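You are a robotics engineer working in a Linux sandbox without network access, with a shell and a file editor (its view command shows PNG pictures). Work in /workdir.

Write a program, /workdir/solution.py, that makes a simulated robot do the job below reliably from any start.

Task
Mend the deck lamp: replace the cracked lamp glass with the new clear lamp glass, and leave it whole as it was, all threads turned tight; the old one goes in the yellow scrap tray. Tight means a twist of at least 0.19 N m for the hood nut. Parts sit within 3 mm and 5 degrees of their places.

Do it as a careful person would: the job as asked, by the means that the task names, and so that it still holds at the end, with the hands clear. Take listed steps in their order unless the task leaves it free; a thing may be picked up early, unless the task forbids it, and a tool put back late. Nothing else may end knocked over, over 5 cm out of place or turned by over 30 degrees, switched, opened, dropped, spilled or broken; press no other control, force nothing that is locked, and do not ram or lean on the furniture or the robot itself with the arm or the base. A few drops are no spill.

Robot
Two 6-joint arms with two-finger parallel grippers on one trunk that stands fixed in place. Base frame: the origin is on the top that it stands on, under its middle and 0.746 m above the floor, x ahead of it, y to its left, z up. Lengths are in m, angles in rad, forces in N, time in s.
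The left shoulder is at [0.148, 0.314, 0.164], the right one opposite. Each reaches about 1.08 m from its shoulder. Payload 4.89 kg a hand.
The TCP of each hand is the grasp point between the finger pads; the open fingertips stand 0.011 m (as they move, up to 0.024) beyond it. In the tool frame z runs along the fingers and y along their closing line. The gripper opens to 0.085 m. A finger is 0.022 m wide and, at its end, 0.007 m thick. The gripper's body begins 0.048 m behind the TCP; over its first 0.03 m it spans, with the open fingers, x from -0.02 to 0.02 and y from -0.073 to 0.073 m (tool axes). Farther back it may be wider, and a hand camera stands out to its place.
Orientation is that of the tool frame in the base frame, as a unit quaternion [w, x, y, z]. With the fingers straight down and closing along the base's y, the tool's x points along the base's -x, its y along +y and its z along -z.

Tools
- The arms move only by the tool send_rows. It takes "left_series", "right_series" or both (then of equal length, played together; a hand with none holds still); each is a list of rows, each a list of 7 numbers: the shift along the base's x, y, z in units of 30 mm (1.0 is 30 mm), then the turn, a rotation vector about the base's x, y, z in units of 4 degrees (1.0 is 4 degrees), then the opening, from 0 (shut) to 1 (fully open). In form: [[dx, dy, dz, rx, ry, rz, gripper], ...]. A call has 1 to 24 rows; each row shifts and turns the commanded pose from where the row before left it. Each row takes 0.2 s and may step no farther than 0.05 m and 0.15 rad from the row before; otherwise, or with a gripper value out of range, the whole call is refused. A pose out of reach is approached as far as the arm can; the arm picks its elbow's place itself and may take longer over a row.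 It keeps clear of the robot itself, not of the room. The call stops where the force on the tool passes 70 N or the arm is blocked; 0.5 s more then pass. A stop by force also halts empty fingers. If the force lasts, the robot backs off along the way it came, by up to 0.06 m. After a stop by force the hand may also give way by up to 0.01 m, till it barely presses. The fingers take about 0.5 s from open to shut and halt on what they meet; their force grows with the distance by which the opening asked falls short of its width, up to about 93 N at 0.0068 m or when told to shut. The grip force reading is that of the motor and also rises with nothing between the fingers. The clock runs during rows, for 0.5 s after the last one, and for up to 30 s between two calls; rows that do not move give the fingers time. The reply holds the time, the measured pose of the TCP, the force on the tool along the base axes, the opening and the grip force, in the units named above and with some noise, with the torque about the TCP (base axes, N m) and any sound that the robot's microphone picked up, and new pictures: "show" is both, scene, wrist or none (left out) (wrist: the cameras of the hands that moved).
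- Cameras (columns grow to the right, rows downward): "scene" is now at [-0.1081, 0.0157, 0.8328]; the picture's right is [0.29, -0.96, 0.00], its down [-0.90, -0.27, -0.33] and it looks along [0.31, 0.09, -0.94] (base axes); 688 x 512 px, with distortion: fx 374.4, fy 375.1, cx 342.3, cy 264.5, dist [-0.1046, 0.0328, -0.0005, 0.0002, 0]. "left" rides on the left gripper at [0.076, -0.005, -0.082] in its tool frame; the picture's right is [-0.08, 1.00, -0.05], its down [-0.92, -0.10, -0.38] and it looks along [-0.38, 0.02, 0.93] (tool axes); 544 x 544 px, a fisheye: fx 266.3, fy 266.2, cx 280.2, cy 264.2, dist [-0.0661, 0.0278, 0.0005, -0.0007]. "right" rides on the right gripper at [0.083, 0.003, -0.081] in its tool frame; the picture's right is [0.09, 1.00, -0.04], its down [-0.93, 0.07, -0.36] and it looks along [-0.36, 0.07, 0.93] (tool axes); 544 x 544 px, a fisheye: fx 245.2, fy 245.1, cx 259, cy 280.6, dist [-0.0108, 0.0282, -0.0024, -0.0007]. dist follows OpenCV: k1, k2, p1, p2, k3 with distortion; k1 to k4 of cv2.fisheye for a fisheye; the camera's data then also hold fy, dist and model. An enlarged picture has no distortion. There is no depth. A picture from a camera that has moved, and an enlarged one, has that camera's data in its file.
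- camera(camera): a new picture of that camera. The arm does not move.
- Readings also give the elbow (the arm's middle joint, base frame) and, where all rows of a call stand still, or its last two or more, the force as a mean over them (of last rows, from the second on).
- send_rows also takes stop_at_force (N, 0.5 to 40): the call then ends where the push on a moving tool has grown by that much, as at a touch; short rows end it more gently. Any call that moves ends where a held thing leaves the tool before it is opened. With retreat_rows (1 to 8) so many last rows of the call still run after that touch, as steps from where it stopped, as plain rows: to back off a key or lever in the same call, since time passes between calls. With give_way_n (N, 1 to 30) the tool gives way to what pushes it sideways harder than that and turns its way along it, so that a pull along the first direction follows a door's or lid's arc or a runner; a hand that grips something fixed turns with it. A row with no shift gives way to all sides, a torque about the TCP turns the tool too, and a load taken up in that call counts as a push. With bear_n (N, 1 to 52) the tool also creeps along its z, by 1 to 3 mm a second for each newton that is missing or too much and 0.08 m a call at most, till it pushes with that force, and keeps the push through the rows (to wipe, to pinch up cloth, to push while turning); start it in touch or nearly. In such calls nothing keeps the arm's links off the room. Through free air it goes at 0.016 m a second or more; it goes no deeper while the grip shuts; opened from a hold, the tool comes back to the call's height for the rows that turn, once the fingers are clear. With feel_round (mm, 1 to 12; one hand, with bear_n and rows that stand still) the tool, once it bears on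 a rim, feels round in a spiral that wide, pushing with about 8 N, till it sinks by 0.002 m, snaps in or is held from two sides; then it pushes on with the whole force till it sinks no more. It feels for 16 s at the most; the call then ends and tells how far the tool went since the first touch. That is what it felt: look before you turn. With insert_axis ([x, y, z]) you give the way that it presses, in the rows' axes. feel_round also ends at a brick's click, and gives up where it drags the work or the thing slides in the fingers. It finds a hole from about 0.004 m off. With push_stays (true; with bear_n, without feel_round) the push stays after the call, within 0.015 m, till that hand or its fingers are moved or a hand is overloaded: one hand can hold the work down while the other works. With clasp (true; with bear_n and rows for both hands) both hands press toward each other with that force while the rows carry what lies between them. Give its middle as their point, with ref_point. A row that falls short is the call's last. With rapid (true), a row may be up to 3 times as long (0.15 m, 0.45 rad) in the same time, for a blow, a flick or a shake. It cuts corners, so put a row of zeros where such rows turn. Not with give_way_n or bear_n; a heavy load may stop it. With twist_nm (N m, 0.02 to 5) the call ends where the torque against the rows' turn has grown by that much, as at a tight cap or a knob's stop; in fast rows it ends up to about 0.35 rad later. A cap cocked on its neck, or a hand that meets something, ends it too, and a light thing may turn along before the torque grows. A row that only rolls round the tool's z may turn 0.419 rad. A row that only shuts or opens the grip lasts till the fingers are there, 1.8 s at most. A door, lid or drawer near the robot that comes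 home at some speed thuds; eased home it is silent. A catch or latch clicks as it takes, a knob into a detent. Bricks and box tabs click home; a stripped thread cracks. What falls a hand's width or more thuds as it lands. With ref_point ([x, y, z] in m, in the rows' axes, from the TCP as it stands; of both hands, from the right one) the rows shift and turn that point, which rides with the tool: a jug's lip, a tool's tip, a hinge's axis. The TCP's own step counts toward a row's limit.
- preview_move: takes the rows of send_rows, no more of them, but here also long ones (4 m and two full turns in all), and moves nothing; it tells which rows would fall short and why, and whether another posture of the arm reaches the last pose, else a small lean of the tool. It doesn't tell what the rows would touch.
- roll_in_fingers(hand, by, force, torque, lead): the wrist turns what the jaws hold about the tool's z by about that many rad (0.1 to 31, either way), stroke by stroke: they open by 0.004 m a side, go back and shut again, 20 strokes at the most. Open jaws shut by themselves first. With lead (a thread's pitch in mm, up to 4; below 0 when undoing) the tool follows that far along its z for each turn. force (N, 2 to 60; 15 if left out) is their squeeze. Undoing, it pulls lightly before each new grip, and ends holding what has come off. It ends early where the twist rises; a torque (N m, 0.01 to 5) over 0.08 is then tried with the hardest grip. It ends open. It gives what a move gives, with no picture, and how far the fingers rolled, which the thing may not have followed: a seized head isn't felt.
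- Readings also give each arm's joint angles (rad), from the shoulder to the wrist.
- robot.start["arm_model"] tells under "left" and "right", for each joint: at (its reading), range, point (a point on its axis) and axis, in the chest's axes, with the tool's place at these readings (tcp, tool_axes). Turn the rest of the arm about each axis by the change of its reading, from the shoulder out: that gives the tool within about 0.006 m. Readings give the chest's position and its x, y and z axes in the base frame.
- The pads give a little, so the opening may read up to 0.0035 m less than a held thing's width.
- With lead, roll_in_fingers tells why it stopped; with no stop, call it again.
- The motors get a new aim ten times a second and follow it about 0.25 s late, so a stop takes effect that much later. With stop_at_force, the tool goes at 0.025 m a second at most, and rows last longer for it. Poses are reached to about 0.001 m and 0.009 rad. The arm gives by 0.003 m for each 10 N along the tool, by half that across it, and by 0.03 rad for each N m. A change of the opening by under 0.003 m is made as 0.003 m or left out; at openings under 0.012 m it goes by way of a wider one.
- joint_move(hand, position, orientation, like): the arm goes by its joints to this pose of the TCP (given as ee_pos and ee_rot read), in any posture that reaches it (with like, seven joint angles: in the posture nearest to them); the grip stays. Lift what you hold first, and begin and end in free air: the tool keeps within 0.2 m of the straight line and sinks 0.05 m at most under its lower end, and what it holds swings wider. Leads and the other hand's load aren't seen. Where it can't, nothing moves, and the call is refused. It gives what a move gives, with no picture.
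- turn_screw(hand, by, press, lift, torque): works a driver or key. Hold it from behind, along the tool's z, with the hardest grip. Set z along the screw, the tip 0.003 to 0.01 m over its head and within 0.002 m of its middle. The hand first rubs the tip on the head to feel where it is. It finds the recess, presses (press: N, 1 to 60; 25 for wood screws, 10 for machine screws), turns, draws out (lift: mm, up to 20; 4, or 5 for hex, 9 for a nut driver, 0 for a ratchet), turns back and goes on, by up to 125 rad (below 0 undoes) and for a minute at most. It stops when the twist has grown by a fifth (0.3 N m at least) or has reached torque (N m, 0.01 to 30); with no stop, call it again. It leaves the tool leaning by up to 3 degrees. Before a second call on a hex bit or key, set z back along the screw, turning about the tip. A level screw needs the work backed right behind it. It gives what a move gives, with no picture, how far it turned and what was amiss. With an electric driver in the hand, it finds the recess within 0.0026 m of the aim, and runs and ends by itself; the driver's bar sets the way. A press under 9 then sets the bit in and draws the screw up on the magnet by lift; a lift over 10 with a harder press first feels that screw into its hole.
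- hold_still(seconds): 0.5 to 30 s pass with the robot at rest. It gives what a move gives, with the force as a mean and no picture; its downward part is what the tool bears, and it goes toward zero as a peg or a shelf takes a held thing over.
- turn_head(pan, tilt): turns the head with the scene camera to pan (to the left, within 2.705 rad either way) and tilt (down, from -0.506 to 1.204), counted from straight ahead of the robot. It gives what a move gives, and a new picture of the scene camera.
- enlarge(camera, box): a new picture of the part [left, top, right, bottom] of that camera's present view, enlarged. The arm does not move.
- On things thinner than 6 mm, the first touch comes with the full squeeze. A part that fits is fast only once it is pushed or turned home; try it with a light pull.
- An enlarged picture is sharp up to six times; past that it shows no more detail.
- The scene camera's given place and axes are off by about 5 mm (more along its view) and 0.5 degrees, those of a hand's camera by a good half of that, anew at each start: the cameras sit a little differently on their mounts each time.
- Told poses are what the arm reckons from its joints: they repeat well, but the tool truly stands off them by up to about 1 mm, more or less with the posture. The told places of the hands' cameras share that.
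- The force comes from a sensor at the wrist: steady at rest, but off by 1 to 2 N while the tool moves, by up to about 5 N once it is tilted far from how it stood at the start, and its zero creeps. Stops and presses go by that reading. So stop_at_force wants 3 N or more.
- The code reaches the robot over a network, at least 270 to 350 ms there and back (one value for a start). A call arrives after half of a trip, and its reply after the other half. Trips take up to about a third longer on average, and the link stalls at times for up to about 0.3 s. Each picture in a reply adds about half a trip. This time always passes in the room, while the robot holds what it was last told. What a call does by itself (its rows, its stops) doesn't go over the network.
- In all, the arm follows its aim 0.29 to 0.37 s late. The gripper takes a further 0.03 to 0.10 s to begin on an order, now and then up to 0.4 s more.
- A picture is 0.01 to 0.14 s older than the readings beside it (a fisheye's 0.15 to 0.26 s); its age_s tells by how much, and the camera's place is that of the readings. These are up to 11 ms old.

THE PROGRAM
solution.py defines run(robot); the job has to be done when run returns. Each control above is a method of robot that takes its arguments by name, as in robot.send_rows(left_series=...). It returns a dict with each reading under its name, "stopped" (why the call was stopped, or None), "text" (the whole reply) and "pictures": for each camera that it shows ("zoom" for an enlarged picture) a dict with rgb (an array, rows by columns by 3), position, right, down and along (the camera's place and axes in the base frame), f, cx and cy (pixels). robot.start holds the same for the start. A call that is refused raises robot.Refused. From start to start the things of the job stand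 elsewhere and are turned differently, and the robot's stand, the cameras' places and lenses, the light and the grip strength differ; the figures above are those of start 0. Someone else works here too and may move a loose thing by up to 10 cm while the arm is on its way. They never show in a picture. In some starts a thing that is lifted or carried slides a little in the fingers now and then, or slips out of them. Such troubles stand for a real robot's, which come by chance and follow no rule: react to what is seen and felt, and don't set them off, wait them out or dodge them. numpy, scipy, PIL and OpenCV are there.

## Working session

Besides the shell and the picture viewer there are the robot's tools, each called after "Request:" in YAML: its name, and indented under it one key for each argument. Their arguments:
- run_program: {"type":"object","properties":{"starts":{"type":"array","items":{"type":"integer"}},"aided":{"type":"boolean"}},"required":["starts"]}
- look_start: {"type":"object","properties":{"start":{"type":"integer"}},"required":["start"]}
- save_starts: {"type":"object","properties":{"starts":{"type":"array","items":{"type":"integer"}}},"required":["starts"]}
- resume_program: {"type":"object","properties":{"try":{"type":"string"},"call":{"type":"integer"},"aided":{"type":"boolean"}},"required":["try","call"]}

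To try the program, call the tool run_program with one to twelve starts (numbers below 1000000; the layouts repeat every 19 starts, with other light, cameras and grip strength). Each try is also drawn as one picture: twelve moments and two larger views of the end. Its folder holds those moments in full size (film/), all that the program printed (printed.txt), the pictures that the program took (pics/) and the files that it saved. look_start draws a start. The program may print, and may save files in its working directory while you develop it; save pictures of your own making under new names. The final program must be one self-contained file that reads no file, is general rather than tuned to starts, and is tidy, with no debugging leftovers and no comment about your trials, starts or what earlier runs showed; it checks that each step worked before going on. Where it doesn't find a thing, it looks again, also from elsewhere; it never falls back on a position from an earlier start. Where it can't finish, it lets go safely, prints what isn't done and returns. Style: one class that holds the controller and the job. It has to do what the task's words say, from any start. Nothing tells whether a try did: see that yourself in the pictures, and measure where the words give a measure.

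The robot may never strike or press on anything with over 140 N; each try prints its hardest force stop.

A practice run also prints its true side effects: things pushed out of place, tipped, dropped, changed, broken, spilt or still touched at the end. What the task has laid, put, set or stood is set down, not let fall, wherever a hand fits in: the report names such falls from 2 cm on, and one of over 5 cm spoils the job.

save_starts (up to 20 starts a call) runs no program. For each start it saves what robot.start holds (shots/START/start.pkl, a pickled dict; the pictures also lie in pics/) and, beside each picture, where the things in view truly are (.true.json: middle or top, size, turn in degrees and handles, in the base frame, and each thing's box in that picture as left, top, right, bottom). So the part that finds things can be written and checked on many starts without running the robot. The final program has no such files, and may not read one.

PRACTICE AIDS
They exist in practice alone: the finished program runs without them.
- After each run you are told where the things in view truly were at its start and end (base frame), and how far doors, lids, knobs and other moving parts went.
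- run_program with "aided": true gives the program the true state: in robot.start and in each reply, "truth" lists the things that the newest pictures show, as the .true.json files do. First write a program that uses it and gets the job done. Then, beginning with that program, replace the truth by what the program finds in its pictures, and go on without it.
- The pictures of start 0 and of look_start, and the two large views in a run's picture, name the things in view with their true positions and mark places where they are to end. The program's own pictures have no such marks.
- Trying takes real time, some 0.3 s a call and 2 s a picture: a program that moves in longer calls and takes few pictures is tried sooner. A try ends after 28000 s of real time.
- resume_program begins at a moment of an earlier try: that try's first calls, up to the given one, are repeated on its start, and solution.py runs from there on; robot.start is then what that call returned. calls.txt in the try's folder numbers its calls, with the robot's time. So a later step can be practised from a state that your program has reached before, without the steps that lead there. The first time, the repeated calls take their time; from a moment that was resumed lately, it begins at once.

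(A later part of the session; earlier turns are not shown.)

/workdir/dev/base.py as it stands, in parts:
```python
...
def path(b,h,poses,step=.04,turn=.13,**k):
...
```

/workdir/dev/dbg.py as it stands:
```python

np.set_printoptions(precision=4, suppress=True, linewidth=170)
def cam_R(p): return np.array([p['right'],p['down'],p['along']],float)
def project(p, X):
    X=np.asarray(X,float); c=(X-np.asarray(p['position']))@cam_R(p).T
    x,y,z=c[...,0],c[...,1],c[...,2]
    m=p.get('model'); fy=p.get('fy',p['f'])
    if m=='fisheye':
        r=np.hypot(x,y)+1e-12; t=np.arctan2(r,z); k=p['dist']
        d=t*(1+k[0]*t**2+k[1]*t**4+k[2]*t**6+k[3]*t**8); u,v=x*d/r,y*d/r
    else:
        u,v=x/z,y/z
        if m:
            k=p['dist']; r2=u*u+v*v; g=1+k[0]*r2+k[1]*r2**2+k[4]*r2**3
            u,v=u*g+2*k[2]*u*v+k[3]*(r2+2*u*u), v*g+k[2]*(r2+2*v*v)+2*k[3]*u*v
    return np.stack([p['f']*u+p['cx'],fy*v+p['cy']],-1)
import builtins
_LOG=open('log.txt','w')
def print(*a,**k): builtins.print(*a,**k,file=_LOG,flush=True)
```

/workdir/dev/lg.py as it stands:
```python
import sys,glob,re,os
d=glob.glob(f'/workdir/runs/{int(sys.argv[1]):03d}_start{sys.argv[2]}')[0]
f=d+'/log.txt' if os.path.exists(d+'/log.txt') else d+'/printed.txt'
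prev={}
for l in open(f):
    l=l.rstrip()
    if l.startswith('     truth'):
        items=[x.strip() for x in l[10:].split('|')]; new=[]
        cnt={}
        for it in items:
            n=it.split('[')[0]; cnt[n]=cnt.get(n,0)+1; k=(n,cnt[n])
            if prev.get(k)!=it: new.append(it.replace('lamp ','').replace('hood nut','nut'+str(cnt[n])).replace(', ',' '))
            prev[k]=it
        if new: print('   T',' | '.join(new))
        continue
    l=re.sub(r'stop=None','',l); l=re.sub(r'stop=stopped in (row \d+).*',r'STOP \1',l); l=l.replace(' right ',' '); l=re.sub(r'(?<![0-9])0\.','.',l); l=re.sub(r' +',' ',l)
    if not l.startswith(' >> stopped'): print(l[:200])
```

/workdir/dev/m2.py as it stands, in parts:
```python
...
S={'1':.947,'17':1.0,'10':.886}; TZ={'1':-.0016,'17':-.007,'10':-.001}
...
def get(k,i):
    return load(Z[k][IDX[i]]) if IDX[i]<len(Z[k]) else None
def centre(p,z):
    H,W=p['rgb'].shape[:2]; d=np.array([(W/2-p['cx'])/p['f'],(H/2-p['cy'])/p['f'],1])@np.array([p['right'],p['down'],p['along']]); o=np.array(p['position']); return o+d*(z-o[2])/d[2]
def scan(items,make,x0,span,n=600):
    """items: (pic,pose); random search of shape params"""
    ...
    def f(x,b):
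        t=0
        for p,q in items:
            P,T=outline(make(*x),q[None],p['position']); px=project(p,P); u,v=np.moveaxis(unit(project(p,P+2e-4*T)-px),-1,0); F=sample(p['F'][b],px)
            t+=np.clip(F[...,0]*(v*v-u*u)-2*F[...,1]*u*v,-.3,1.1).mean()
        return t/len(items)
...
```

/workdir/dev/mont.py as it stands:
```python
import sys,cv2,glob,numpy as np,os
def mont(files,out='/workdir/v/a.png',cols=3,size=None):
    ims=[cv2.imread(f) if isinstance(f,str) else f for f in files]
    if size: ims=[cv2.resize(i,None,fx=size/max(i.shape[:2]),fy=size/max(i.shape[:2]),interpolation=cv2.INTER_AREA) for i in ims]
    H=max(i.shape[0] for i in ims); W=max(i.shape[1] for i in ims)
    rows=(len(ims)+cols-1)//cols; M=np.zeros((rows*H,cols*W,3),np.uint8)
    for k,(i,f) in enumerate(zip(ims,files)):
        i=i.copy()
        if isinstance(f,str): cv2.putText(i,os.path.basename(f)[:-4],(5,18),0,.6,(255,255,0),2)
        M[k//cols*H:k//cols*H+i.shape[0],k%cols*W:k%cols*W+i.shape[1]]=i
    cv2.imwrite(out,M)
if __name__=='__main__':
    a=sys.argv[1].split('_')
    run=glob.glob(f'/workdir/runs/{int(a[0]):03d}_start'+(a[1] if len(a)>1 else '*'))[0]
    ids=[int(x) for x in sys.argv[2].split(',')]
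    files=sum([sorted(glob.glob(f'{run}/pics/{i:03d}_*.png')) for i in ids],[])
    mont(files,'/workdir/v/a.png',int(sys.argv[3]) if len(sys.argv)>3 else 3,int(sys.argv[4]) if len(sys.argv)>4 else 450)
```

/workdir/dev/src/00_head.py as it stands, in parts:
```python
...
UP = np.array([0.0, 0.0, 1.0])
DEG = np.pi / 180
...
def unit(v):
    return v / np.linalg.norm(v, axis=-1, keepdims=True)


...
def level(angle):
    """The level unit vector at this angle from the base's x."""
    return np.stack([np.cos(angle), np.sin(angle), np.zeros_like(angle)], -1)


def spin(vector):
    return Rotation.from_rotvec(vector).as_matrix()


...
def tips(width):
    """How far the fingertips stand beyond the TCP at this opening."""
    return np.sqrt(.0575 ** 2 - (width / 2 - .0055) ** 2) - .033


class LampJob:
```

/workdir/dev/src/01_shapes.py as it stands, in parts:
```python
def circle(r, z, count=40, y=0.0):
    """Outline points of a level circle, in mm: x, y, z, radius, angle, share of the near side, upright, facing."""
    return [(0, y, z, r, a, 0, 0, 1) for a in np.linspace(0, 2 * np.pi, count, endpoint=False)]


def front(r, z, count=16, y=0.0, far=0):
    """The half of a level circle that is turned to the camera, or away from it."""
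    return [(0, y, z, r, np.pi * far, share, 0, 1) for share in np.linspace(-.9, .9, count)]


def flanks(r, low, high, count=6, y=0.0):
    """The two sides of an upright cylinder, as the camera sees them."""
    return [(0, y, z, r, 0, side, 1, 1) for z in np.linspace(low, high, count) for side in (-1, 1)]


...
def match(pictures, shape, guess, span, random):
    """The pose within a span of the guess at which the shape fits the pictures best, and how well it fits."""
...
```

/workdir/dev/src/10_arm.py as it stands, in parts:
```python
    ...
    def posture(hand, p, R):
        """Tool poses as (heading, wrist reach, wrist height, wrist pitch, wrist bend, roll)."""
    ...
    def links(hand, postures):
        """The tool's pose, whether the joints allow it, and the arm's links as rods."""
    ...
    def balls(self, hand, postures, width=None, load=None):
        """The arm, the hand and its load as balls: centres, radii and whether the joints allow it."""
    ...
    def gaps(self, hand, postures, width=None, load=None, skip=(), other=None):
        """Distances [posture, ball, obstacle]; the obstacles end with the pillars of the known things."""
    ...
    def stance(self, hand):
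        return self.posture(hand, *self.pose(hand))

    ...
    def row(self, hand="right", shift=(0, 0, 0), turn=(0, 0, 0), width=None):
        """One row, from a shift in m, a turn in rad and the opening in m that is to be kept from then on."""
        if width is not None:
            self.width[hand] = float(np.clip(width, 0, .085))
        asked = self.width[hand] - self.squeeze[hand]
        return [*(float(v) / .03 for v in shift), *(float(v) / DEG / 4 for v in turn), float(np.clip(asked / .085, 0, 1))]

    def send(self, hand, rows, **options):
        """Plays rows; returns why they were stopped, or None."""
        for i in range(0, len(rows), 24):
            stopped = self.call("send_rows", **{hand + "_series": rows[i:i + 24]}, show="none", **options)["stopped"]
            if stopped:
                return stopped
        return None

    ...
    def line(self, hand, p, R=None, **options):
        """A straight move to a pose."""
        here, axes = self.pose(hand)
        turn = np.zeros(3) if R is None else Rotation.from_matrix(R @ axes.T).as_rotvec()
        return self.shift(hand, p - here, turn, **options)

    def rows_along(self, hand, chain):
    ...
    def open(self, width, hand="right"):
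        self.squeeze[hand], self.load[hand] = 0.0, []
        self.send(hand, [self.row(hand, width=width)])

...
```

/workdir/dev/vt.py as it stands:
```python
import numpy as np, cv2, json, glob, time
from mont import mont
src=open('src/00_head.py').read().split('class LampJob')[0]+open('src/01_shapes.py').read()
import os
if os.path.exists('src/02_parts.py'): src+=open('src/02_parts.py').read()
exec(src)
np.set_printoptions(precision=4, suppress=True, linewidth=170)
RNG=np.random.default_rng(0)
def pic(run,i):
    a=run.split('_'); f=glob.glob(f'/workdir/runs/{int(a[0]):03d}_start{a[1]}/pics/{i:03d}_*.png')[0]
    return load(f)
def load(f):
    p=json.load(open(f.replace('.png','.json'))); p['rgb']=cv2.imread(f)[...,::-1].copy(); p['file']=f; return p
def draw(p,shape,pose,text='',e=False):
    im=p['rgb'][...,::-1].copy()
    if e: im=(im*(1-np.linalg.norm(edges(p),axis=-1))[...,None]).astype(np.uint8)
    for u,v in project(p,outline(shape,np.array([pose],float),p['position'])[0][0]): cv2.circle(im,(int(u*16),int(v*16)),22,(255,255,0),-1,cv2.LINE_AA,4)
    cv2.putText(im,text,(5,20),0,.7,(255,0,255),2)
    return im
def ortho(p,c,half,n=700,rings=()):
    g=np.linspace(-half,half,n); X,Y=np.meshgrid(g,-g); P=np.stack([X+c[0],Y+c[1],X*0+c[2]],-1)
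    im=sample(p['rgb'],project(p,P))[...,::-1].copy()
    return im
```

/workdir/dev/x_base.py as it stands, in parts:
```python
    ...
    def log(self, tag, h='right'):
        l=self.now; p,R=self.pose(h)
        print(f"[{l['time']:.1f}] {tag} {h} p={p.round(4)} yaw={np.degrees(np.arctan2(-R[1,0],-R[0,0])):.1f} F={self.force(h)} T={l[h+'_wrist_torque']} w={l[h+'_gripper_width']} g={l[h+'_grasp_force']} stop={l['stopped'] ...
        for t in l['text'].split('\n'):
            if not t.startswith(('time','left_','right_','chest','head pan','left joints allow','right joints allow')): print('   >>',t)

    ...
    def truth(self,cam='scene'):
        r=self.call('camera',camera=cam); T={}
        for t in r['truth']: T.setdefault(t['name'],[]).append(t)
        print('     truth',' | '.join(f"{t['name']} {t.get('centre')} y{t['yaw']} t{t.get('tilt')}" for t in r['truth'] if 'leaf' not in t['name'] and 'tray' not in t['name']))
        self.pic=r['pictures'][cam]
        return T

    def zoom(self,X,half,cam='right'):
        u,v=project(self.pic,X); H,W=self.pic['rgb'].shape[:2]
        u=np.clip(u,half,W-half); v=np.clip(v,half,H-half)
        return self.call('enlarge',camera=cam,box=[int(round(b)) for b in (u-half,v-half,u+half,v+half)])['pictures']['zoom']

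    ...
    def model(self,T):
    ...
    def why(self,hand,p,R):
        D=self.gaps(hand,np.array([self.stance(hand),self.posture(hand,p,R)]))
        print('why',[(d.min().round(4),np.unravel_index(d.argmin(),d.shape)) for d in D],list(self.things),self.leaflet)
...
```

View /workdir/v/a.png

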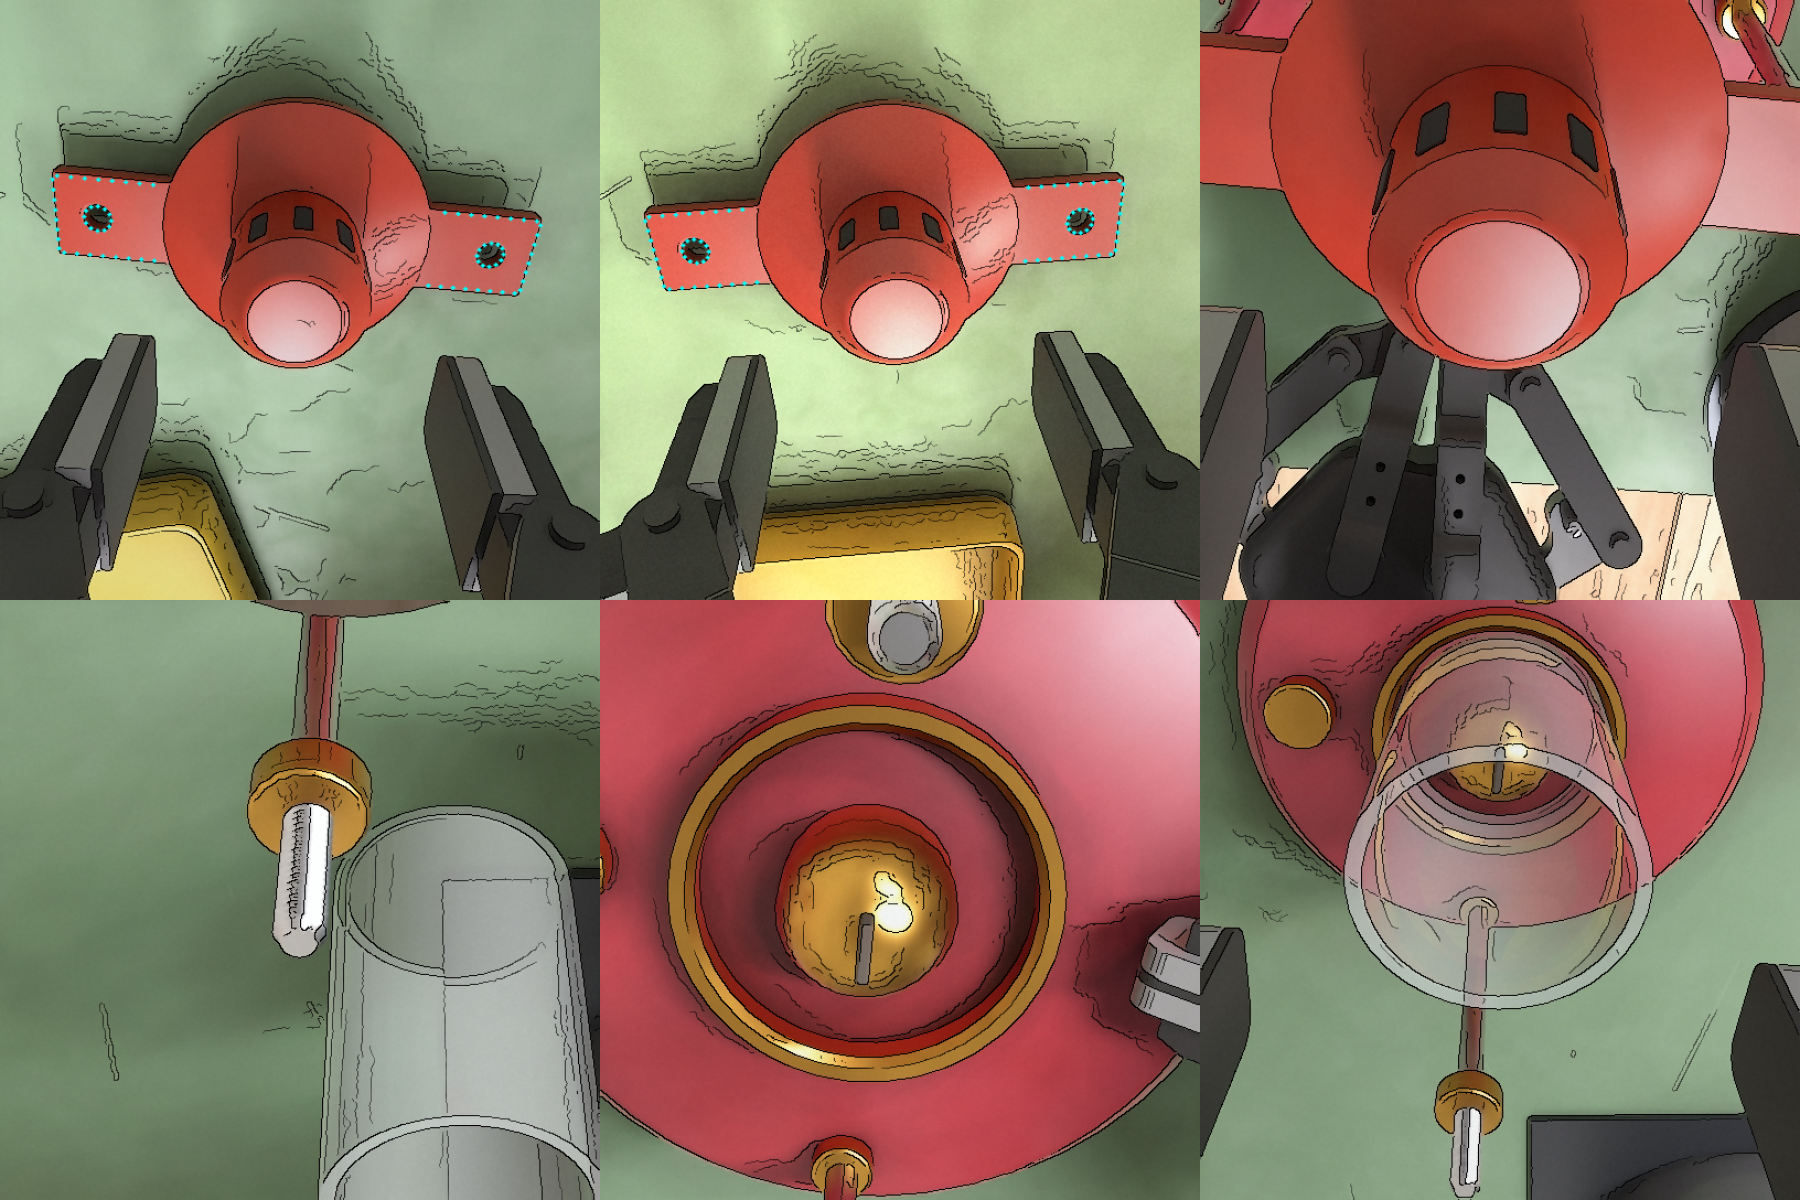

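```bash
cd /workdir/dev && cat > m4.py <<'E'
from m2 import *
POST=circle(2.16,0,16)+flanks(3.1,-15,-2,6)+circle(7.5,-19,24)
def fish(p): 
    n=int(p['file'].split('/')[-1][:3]); d=os.path.dirname(p['file']); return load([f for f in sorted(glob.glob(d+'/*_right.png')) if int(f.split('/')[-1][:3])<n][-1])
for k in ('1','17'):
    s=S[k]; tipsq=[]; items=[]
    for i in (234,236):
        p=get(k,i); g=centre(p,TZ[k]+.158*s-.01)+.009*UP
        q,sc=match([p],POST,[*g,0,0,0,s],[.012,.012,.01,0,0,0,0],RNG); print(k,i,(q[:3]-g)*1000,sc)
        q,sc=match([p],POST[:28],q,[.001,.001,0,0,0,0,0],RNG); tipsq.append(q[:3]); items.append(p)
    o=np.array(p['position']); d=np.array(tipsq)-o; d/=-d[:,2:]; h=.125*s/np.linalg.norm(d[0]-d[1]); T=o+h*d; print(T,TZ[k]+.157*s)
    it=[(p,np.array([*t,0,0,0,s])) for p,t in zip(items,T)]
    print('flank',scan(it,lambda r:flanks(r,-15,-2),[3.1],[.5]))
    print('collar top',scan(it,lambda r,z:circle(r,z,30),[7.5,-19],[1,2]))
    print('collar top front',scan(it,lambda r,z:front(r,z,30),[7.,-19],[.5,2]))
    print('collar bottom',scan(it[1:],lambda r,z:front(r,z,30),[7.5,-25],[.5,3]))
    print('rod',scan(it[1:],lambda r:flanks(r,-60,-40),[3.5],[1]))
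    L=np.array([*T.mean(0)-.157*s*UP,np.arctan2(*(T[1]-T[0])[1::-1])-np.pi/2,0,0,s]); print(L)
    it=[(get(k,268),L),(get(k,271),L)]
    print('ring out',scan(it,lambda r,z:circle(r,z,30),[35,58],[1,2]))
    print('ring in',scan(it,lambda r,z:circle(r,z,30),[32,58],[1,2]))
    print('ring foot',scan(it,lambda r,z:front(r,z,30),[35,48],[1,3]))
    print('foot collar',scan(it,lambda r,z:circle(r,z,30,62.5),[5,53],[1.5,5]))
    it=[(fish(get(k,i)),L) for i in (268,233,196,271)]
    print('base low',scan(it,lambda r,z:front(r,z,30),[81,3],[1,5]))
    print('base high',scan(it,lambda r,z:circle(r,z,50),[81,35],[1,8]))
    print('base top',scan(it,lambda r,z:circle(r,z,50),[73,47],[4,4]))
    it=[(get(k,233),L)]
    print('cap',scan(it,lambda x,r,z:[(x,*c[1:]) for c in circle(r,z,30)],[55,9,56],[5,1.5,3],3000))
    it=[]
    for i,z in ((288,.086),(291,.086),(316,.136),(233,.136),(242,.136),(265,.088)):
        p=get(k,i); g=centre(p,TZ[k]+z*s)
        q,sc=match([p],circle(30.2,0)+circle(27.2,0),[*g,0,0,0,s],[.01,.01,.01,0,0,0,0],RNG); print(k,i,(q[:3]-g)*1000,sc)
        q,sc=match([p],circle(30.2,0),q,[.001,.001,.002,0,0,0,0],RNG); it.append((p,q))
    print('inner',scan(it,lambda r:circle(r,0),[27.2],[1]))
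    print('flank',scan(it,lambda r:flanks(r,-80,-10),[30],[1]))
    print('foot',scan(it[:2],lambda z:front(30.2,z),[-86],[3]))
    p=get(k,196); q=L+[0,0,.143*s,0,0,0,0]
    q,sc=match([p],circle(42,0)+circle(11.8,50.6),q,[.005,.005,.005,0,0,0,0],RNG); it=[(p,q)]
    print('shoulder',scan(it,lambda r,z:front(r,z,30),[19.4,43],[1,2]))
    print('neck',scan(it,lambda r,z:front(r,z,30),[19,16],[1,6]))
E
python3 m4.py | sed 's/np.float64//; s/array//'
```

```text
1 234 [ 4.2628 -1.9277  7.9207] 0.7059424731119246
1 236 [-1.2617 -9.5057  6.0794] 0.4495659020080011
[[0.1619 0.0639 0.1478]
 [0.1771 0.1813 0.1478]] 0.14707900000000002
flank (([3.29]), (0.66))
collar top (([  7.54, -20.39]), (0.59))
collar top front (([  7.5 , -20.39]), (0.7))
collar bottom (([  8.01, -26.95]), (0.99))
rod (([3.15]), (0.8))
[ 0.1695  0.1226 -0.0009 -0.1294  0.      0.      0.947 ]
ring out (([35.58, 59.39]), (0.77))
ring in (([31.05, 57.76]), (0.75))
ring foot (([35.29, 48.22]), (0.65))
foot collar (([ 6.31, 51.38]), (0.54))
base low (([81.67,  8.78]), (0.82))
base high (([80.89, 31.38]), (0.59))
base top (([73.58, 42.16]), (0.45))
cap (([57.43,  9.43, 54.89]), (0.94))
1 288 [1.8652 0.9523 0.1927] 0.8315992318669594
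1 291 [5.221  1.4975 0.4525] 0.8134352216239804
1 316 [ 0.3086 -2.7784  0.321 ] 0.8114172724943038
1 233 [ 0.1719 -0.3361 -0.2785] 0.7107404133873823
1 242 [ 0.8531 -3.9425  0.137 ] 0.750520829657488
1 265 [ 1.5619 -2.5591  2.5239] 0.8443755758998531
inner (([26.93]), (0.78))
flank (([30.22]), (0.69))
foot (([-85.32]), (0.77))
shoulder (([19.54, 43.57]), (0.67))
neck (([19.26, 11.13]), (0.63))
17 234 [3.5699 4.5228 0.2826] 0.7057729638587223
17 236 [ 1.3854 -5.8996 -0.9377] 0.46809038236025696
[[0.1561 0.0626 0.1435]
 [0.1631 0.1874 0.1435]] 0.15
flank (([3.24]), (0.72))
collar top (([  7.99, -21.17]), (0.73))
collar top front (([  7.39, -20.52]), (0.66))
collar bottom (([  7.97, -26.99]), (0.93))
rod (([3.19]), (0.6))
[ 0.1596  0.125  -0.0135 -0.0567  0.      0.      1.    ]
ring out (([35.53, 59.5 ]), (0.78))
ring in (([31.03, 57.82]), (0.76))
ring foot (([35.33, 48.92]), (0.57))
foot collar (([ 6.31, 51.4 ]), (0.47))
base low (([81.04,  9.74]), (0.77))
base high (([80.64, 31.72]), (0.6))
base top (([73.17, 42.47]), (0.41))
cap (([57.5 ,  9.46, 54.3 ]), (0.95))
17 288 [ 0.864  -0.1924 -6.5395] 0.8466440056450464
17 291 [ 1.2421 -4.2708 -6.2824] 0.8333339852547205
17 316 [-0.0181 -0.6832 -7.3909] 0.8178461570158498
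17 233 [ 0.1716  2.1092 -7.731 ] 0.7084582800144599
17 242 [ 0.1411 -1.4031 -7.6839] 0.7234853422069516
17 265 [ 1.5771  1.874  -5.0926] 0.8425214654830491
inner (([26.92]), (0.76))
flank (([30.25]), (0.71))
foot (([-88.11]), (0.47))
shoulder (([19.38, 43.23]), (0.69))
neck (([19.32, 10.98]), (0.67))
```

```bash
cd /workdir/dev && cat > x6.py <<'E'
    def job(self):
        self.log('start','left'); print(self.now['text']); print(self.stance('left'))
        self.model(self.truth()); s=self.s
        az,tilt,roll=np.array([[146.2702,64.2939,178.8963]]).T*DEG; o=level(az); z=-np.sin(tilt)[:,None]*o-np.cos(tilt)[:,None]*UP
        x=unit(UP-z*z[:,2:]); R=np.stack([x,np.cross(z,x),z],-1)@spin(roll[:,None]*UP)
        p=self.C+(.047*s+.024)*UP+.058*s*o-z*(tips(0)-.009); print(p,self.posture('left',p,R)); self.width['left']=0
        self.why('left',p[0],R[0])
        self.line('left',p[0],R[0]); self.log('line','left'); print(self.now['text'])
        self.truth('scene'); self.zoom(self.C,90,'scene'); self.truth('right'); self.zoom(self.C+[-.1,0,.05],60)
def run(robot):
    LampJob(robot).job()
E
cat src/00_head.py src/10_arm.py x_base.py x6.py dbg.py > ../solution.py
```

```text
(no output)
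```

Request:
resume_program:
  try: "019_start3"
  call: 10
  aided: true

```text
start 3: the program ran to its end; ended at 33 s after 6 calls; force stops 0; side effects: none; picture: runs/020_start3/film.png
truly, at the start (base frame, m): clear lamp glass middle [0.142, 0.208, 0.04], turned -124.0 degrees; lamp hood middle [0.137, 0.054, 0.154], turned -91.0 degrees; hood nut middle [0.138, 0.115, 0.143], turned -91.0 degrees; hood nut middle [0.137, -0.006, 0.143], turned -91.0 degrees; cracked lamp glass middle [0.137, 0.054, 0.088], turned -91.0 degrees; yellow scrap tray top [0.095, -0.238, 0.003], turned -105.0 degrees; leaflet middle [0.476, 0.133, 0.123], turned -91.0 degrees
truly, at the end (base frame, m): clear lamp glass middle [0.142, 0.208, 0.04], turned -124.0 degrees; lamp hood middle [0.137, 0.054, 0.154], turned -91.0 degrees; hood nut middle [0.138, 0.115, 0.143], turned -91.0 degrees; hood nut middle [0.137, -0.006, 0.143], turned -91.0 degrees; cracked lamp glass middle [0.137, 0.054, 0.088], turned -91.0 degrees; yellow scrap tray top [0.095, -0.238, 0.003], turned -105.0 degrees; deck lamp middle [0.137, 0.054, 0.074], turned -91.0 degrees; scrap tray middle [0.095, -0.238, 0.014], turned -105.0 degrees; leaflet middle [0.476, 0.133, 0.123], turned -91.0 degrees
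```

```bash
cd /workdir/dev && cat ../runs/020_start3/log.txt | grep -v "^right\|^chest\|^head" | cut -c1-400
```

```text
[28.7] start left p=[0.072  0.0902 0.0793] yaw=-36.1 F=[-1.8  1.1  3.1] T=[0.11, 0.14, 0.08] w=0.0 g=30.3 stop=None
   >> left hand out of reach, approached as far as the arm can: row 1 (row 1: the arm would meet the robot's body; short by 0.009 m and 0.035 rad)
time: 28.7
left_ee_pos: [0.072, 0.0902, 0.0793]
left_ee_rot: [0.504, 0.257, 0.81, -0.153]
left_force: [-1.8, 1.1, 3.1]
left_wrist_torque: [0.11, 0.14, 0.08]
left_gripper_width: 0.0
left_grasp_force: 30.3
left_joint angles: [1.721, 0.67, 0.0, 2.754, 4.143, 2.51, 0.731]
left_elbow: [0.0141, 0.1598, 0.497]
left hand out of reach, approached as far as the arm can: row 1 (row 1: the arm would meet the robot's body; short by 0.009 m and 0.035 rad)
left joints allow a turn about the tool's z of: [3.665, -2.269]
[-1.72    0.1545 -0.0431 -0.722   2.507   0.7283]
     truth clear lamp glass [0.142, 0.208, 0.04] y-124.0 t0 | lamp hood [0.137, 0.054, 0.154] y-91.0 t0 | hood nut [0.138, 0.115, 0.143] y-91.0 t0 | hood nut [0.137, -0.006, 0.143] y-91.0 t0 | cracked lamp glass [0.137, 0.054, 0.088] y-91.0 t0 | deck lamp [0.137, 0.054, 0.074] y-91.0 t0
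names ['clear lamp glass', 'lamp hood', 'hood nut', 'cracked lamp glass', 'yellow scrap tray', 'deck lamp', 'scrap tray', 'leaflet']
[[0.0789 0.0928 0.0743]] [[-1.7022  0.152  -0.0523 -0.7423  2.5123  0.7417]]
why [(np.float64(0.0081), (np.int64(53), np.int64(9))), (np.float64(0.0035), (np.int64(54), np.int64(9)))] ['mast', 'base', 'cap', 'hood', 'nut0', 'nut1', 'clear', 'tray'] [[-0.0175 -0.9998  0.      0.0567]
 [ 0.0175  0.9998 -0.      0.3393]
 [ 0.94   -0.0164  0.3408  0.5301]
 [-0.94    0.0164  0.3408 -0.3604]
 [ 0.      0.      1.      0.2489]]
[30.6] line left p=[0.072  0.0902 0.0793] yaw=-36.1 F=[-1.7  0.9  3.1] T=[0.13, 0.14, 0.1] w=0.0 g=30.4 stop=None
   >> left hand out of reach, approached as far as the arm can: row 1 (row 1: the arm would meet the robot's body; short by 0.009 m and 0.035 rad)
time: 30.6
left_ee_pos: [0.072, 0.0902, 0.0793]
left_ee_rot: [0.504, 0.257, 0.81, -0.153]
left_force: [-1.7, 0.9, 3.1]
left_wrist_torque: [0.13, 0.14, 0.1]
left_gripper_width: 0.0
left_grasp_force: 30.4
left_joint angles: [1.721, 0.67, 0.0, 2.754, 4.143, 2.51, 0.731]
left_elbow: [0.0141, 0.1598, 0.497]
left hand out of reach, approached as far as the arm can: row 1 (row 1: the arm would meet the robot's body; short by 0.009 m and 0.035 rad)
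left joints allow a turn about the tool's z of: [3.665, -2.269]
     truth clear lamp glass [0.142, 0.208, 0.04] y-124.0 t0 | lamp hood [0.137, 0.054, 0.154] y-91.0 t0 | hood nut [0.138, 0.115, 0.143] y-91.0 t0 | hood nut [0.137, -0.006, 0.143] y-91.0 t0 | cracked lamp glass [0.137, 0.054, 0.088] y-91.0 t0 | deck lamp [0.137, 0.054, 0.074] y-91.0 t0
     truth clear lamp glass [0.142, 0.208, 0.04] y-124.0 t0 | lamp hood [0.137, 0.054, 0.154] y-91.0 t0 | hood nut [0.138, 0.115, 0.143] y-91.0 t0 | hood nut [0.137, -0.006, 0.143] y-91.0 t0 | cracked lamp glass [0.137, 0.054, 0.088] y-91.0 t0 | deck lamp [0.137, 0.054, 0.074] y-91.0 t0
```

```bash
cd /workdir/dev && cat > off.py <<'E'
import pickle,json,numpy as np,os
exec(open('src/00_head.py').read()+open('src/10_arm.py').read()+open('x_base.py').read())
np.set_printoptions(precision=4, suppress=True, linewidth=170)
class R: pass
def job(k):
    r=R(); r.start=pickle.load(open(f'../shots/{k}/start.pkl','rb')); r.start['truth']=json.load(open(f'../shots/{k}/pics/000_scene.true.json'))['things']; return LampJob(r)
E
python3 - <<'E'
from off import *
j=job(3); j.width['left']=0
for c in ([-1.72,0.1545,-0.0431,-0.722,2.507,0.7283],[-1.7022,0.152,-0.0523,-0.7423,2.5123,0.7417]):
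    D=j.gaps('left',np.array([c]))[0]; print(D.min(0),D.argmin(0)); P,r,_=j.balls('left',np.array(c)); print(P[D.argmin(0)[2]],r[D.argmin(0)[2]]); print(P[28:42])
E
ls ../runs/020_start3/pics; python3 mont.py 20_3 4,6,5,7 2 700; python3 lg.py 19 10 | head -12;  cat ../runs/014_start6/printed.txt | cut -c1-220 | head -40
```

```text
[0.032  0.2831 0.0286 0.1742 0.3165 0.0271 0.0564] [45 46 48 53  5 41 48]
[0.0166 0.0858 0.1003] 0.021
[[ 0.0301  0.2683  0.1209]
 [ 0.0499  0.2653  0.1209]
 [ 0.0037  0.2722  0.1209]
 [-0.0424  0.2792  0.1209]
 [-0.0886  0.2861  0.1209]
 [-0.0944  0.2946  0.1143]
 [-0.1022  0.2426  0.1606]
 [-0.1214  0.2231  0.1959]
 [-0.0928  0.2034  0.1786]
 [-0.0642  0.1838  0.1614]
 [-0.0356  0.1641  0.1442]
 [-0.007   0.1445  0.1269]
 [ 0.0203  0.1257  0.1105]
 [-0.0339  0.1642  0.0531]]
[0.0313 0.2851 0.0282 0.1671 0.3193 0.0205 0.0538] [45 46 46 53  5 41 48]
[-0.0024  0.0869  0.1064] 0.024
[[ 0.0331  0.2702  0.1117]
 [ 0.053   0.2676  0.1117]
 [ 0.0067  0.2737  0.1117]
 [-0.0396  0.2798  0.1117]
 [-0.0858  0.286   0.1117]
 [-0.0918  0.2942  0.1049]
 [-0.0986  0.243   0.1523]
 [-0.1174  0.2238  0.188 ]
 [-0.0884  0.2044  0.1712]
 [-0.0593  0.185   0.1544]
 [-0.0303  0.1657  0.1376]
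 [-0.0013  0.1463  0.1207]
 [ 0.0265  0.1277  0.1047]
 [-0.0291  0.163   0.0465]]
016_scene.json
016_scene.png
018_scene.json
018_scene.png
019_zoom.json
019_zoom.png
020_right.json
020_right.png
021_zoom.json
021_zoom.png
[3.0] raised left p=[.31 .2863 .5924] yaw=-.0 F=[ .1 .1 -.2] T=[.02, .01, -.01] w=.0852 g=.1 
[6.7] raised p=[ .3597 -.2861 .5414] yaw=.0 F=[-.2 -.2 . ] T=[.01, -.04, .0] w=.0852 g=.1 
   T clear glass [0.237 0.158 0.037] y-116.0 t0 | hood [0.151 0.033 0.14] y-96.0 t0 | nut1 [0.156 0.087 0.13] y-96.0 t0 | nut2 [0.145 -0.022 0.13] y-96.0 t0 | cracked glass [0.151 0.033 0.08] y-96.0 t0
names ['clear lamp glass', 'lamp hood', 'hood nut', 'cracked lamp glass', 'yellow scrap tray', 'leaflet']
[12.2] parked left p=[-.2066 .3233 .5918] yaw=-131.9 F=[ .4 -.2 -.4] T=[.04, .05, .0] w=.0852 g=.0 
names ['clear lamp glass', 'lamp hood', 'hood nut', 'cracked lamp glass', 'yellow scrap tray', 'leaflet']
hold [144.4929 60.8767 217.8777] .02169411755422715
[24.1] prehold left p=[.099 .0711 .0723] yaw=-93.7 F=[-.2 -1.8 2.1] T=[.31, .2, .15] w=.0 g=32.4 
[25.8] zero left p=[.0988 .071 .0724] yaw=-93.7 F=[-.3 -1.64 1.96] T=[.26, .13, .15] w=.0 g=33.0 
[29.9] touch left p=[.0989 .071 .063 ] yaw=-93.7 F=[-.2 -.6 1.4] T=[.19, .14, .03] w=.0 g=33.6 
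 planned [.0989 .0702 .0594]
[31.7] press left p=[.0989 .071 .063 ] yaw=-93.7 F=[-.31 -.56 1.25] T=[.16, .1, .0] w=.0 g=32.9 
[-1.858   0.1458  0.0283 -0.0215  2.6026  1.4853]
every row is in reach
left hand would fall short: row 24 (row 24: the arm would meet the robot's body; short by 0.007 m and 0.035 rad; no clear posture reaches the last pose from here; it does with the tool turned by [-0.157, -0.157, -0.122] 
left hand would fall short: row 1, 2, 3, 4, 5, 6, 7, 8, 9, 10, 11, 12, 13, 14, 15, 16, 17, 18, 19, 20, 21, 22, 23, 24 (row 1: the arm would meet the robot's body; short by 0.01 m and 0.035 rad; no clear posture reaches t
every row is in reach
left hand would fall short: row 1, 2, 3, 4, 5, 6, 7, 8, 9, 10, 11, 12, 13, 14, 15, 16, 17, 18, 19, 20, 21, 22, 23, 24 (row 1: the arm would meet the robot's body; short by 0.003 m and 0.035 rad; another posture of the ar
left hand would fall short: row 2, 3, 4, 5, 6, 7, 8, 9, 10, 11, 12, 13, 14 (row 2: the arm would meet the robot's body; short by 0.004 m and 0.0 rad; no clear posture reaches the last pose from here; it does with the too
left hand would fall short: row 7, 8, 9, 10, 11, 19, 20, 21, 22, 23, 24 (row 7: the arm would meet the robot's body; short by 0.009 m and 0.035 rad; no clear posture reaches the last pose from here)
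every row is in reach
every row is in reach
every row is in reach
left hand would fall short: row 1, 2, 3, 4, 5, 6, 7, 8, 9, 10, 11, 12, 13, 14, 15, 16, 17, 18, 19, 20, 21, 22, 23, 24 (row 1: the arm would meet the robot's body; short by 0.008 m and 0.017 rad; another posture of the ar
every row is in reachTraceback (most recent call last):
  File "/workdir/dev/mont.py", line 17, in <module>
    mont(files,'/workdir/v/a.png',int(sys.argv[3]) if len(sys.argv)>3 else 3,int(sys.argv[4]) if len(sys.argv)>4 else 450)
    ~~~~^^^^^^^^^^^^^^^^^^^^^^^^^^^^^^^^^^^^^^^^^^^^^^^^^^^^^^^^^^^^^^^^^^^^^^^^^^^^^^^^^^^^^^^^^^^^^^^^^^^^^^^^^^^^^^^^^^
  File "/workdir/dev/mont.py", line 5, in mont
    H=max(i.shape[0] for i in ims); W=max(i.shape[1] for i in ims)
ValueError: max() iterable argument is empty
Exception ignored on flushing sys.stdout:
BrokenPipeError: [Errno 32] Broken pipe
```

View /workdir/v/a.png

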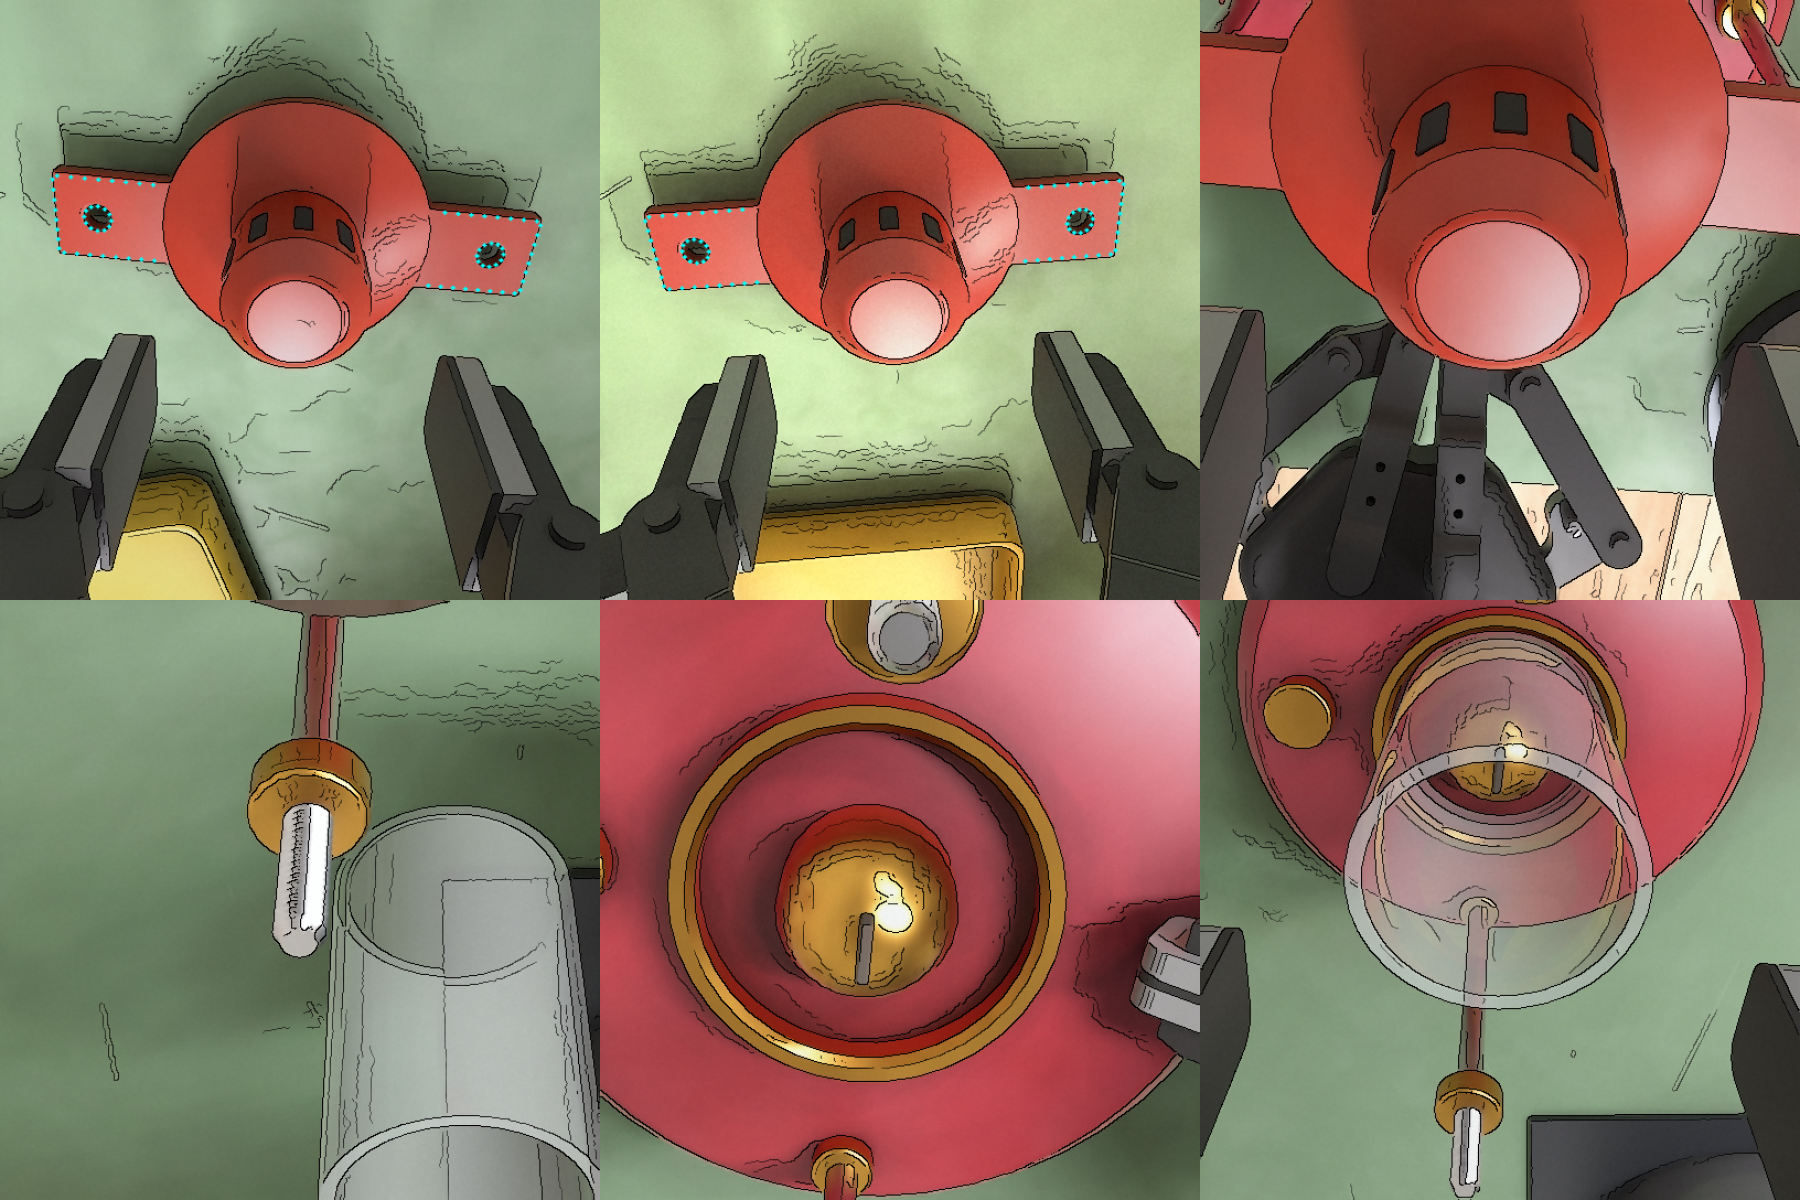

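```bash
cd /workdir/dev && python3 lg.py 19 10 2>/dev/null | sed -n 12,24p | cut -c1-200; cat > x6.py <<'E'
    def job(self):
        import pickle,re,time
        self.width['left']=0; self.table=-.1; self.leaflet=np.array([[-1,0,0,-2.]])
        a=self.stance('left'); b=a+[-.25,.05,.06,.2,-.2,0]
        self.send('left',self.rows_along('left',[a,a+[0,0,.02,0,0,0],b])); self.log('back','left')
        out=[]
        lamps=np.array([(.164,.126),(.137,.054),(.15,.027),(.136,.151),(.023,.153),(.06,.14),(.14,.04),(.1,.14)])
        while len(out)<260:
            C=np.array([*(lamps[self.random.integers(len(lamps))]+self.random.normal(size=2)*.008),-.004]); s=.94
            az,tilt,roll=self.random.uniform([120,30,0],[200,72,360],(60,3)).T*DEG; o=level(az); z=-np.sin(tilt)[:,None]*o-np.cos(tilt)[:,None]*UP
            x=unit(UP-z*z[:,2:]); R=np.stack([x,np.cross(z,x),z],-1)@spin(roll[:,None]*UP)
            p=C+(.045*s)*UP+.058*s*o-z*(tips(0)-.009); c=self.posture('left',p,R); c=c[self.links('left',c)[2]]
            if not len(c): continue
            m=self.gaps('left',c).min((1,2)); 
            if m.max()<.012: continue
            g=c[m.argmax()]; n=g+[-.1,.04,.05,0,-.1,0]
            cs=np.vstack([np.linspace(self.stance('left'),n,9)[:-1],np.linspace(n,g,17)]); P,Q=self.links('left',cs)[:2]
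            rows=[self.row('left',d,t) for d,t in zip(np.diff(P,axis=0),Rotation.from_matrix(Q[1:]@Q[:-1].transpose(0,2,1)).as_rotvec())]
            r=self.robot.preview_move(left_series=rows); t=r['text']; m=re.search(r'short: row (\d+)',t)
            if len(out)<3: print(r)
            out.append((cs,int(m.group(1)) if m else 99,t))
        pickle.dump(out,open('probe.pkl','wb'))
def run(robot):
    LampJob(robot).job()
E
cat src/00_head.py src/10_arm.py x_base.py x6.py dbg.py > ../solution.py
```

```text
[31.7] press left p=[.0989 .071 .063 ] yaw=-93.7 F=[-.31 -.56 1.25] T=[.16, .1, .0] w=.0 g=32.9 
[34.6] press left p=[.0989 .071 .063 ] yaw=-93.7 F=[-.28 -.57 1.28] T=[.16, .13, .0] w=.0 g=32.8 
[37.6] press left p=[.0989 .071 .063 ] yaw=-93.7 F=[-.28 -.57 1.21] T=[.17, .11, .04] w=.0 g=32.1 
[40.5] press left p=[.0989 .071 .063 ] yaw=-93.7 F=[-.29 -.54 1.22] T=[.19, .11, .06] w=.0 g=33.6 
[46.8] hover p=[ .1447 -.0218 .1782] yaw=83.8 F=[.1 . .3] T=[.0, .01, .0] w=.036 g=.0 
   T deck [0.151 0.033 0.067] y-96.0 t0
[59.5] stroke .02 p=[ .1451 -.0214 .1511] yaw=132.2 F=[-.4 -.4 .2] T=[.03, .01, -.01] w=.0244 g=41.8 
   T nut2 [0.145 -0.022 0.13] y0.0 t0
[64.0] stroke .003 p=[ .145 -.0218 .1514] yaw=132.0 F=[. . .5] T=[.02, -.01, -.02] w=.024 g=19.9 
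   T nut2 [0.145 -0.022 0.131] y97.0 t0
[68.9] stroke .003 p=[ .145 -.0218 .1515] yaw=132.4 F=[-.4 -.5 2.9] T=[-.07, -.01, -.02] w=.0236 g=20.1 
[72.7] stroke .003 p=[ .145 -.0218 .1512] yaw=132.1 F=[-.1 -.2 -.1] T=[.03, -.04, .0] w=.0223 g=3.3 
[77.3] stroke .003 p=[ .1452 -.0212 .1512] yaw=132.5 F=[-2.8 -.2 .6] T=[.07, -.05, .01] w=.0223 g=40.3 
```

Request:
resume_program:
  try: "019_start3"
  call: 10
  aided: true

```text
start 3: the program ran to its end; ended at 146 s after 261 calls; force stops 0; side effects: none; picture: runs/021_start3/film.png
truly, at the start (base frame, m): clear lamp glass middle [0.142, 0.208, 0.04], turned -124.0 degrees; lamp hood middle [0.137, 0.054, 0.154], turned -91.0 degrees; hood nut middle [0.138, 0.115, 0.143], turned -91.0 degrees; hood nut middle [0.137, -0.006, 0.143], turned -91.0 degrees; cracked lamp glass middle [0.137, 0.054, 0.088], turned -91.0 degrees; yellow scrap tray top [0.095, -0.238, 0.003], turned -105.0 degrees; leaflet middle [0.476, 0.133, 0.123], turned -91.0 degrees
truly, at the end (base frame, m): clear lamp glass middle [0.142, 0.208, 0.04], turned -124.0 degrees; lamp hood middle [0.137, 0.054, 0.154], turned -91.0 degrees; hood nut middle [0.138, 0.115, 0.143], turned -91.0 degrees; hood nut middle [0.137, -0.006, 0.143], turned -91.0 degrees; cracked lamp glass middle [0.137, 0.054, 0.088], turned -91.0 degrees; yellow scrap tray top [0.095, -0.238, 0.003], turned -105.0 degrees; deck lamp middle [0.137, 0.054, 0.074], turned -91.0 degrees; scrap tray middle [0.095, -0.238, 0.014], turned -105.0 degrees
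```

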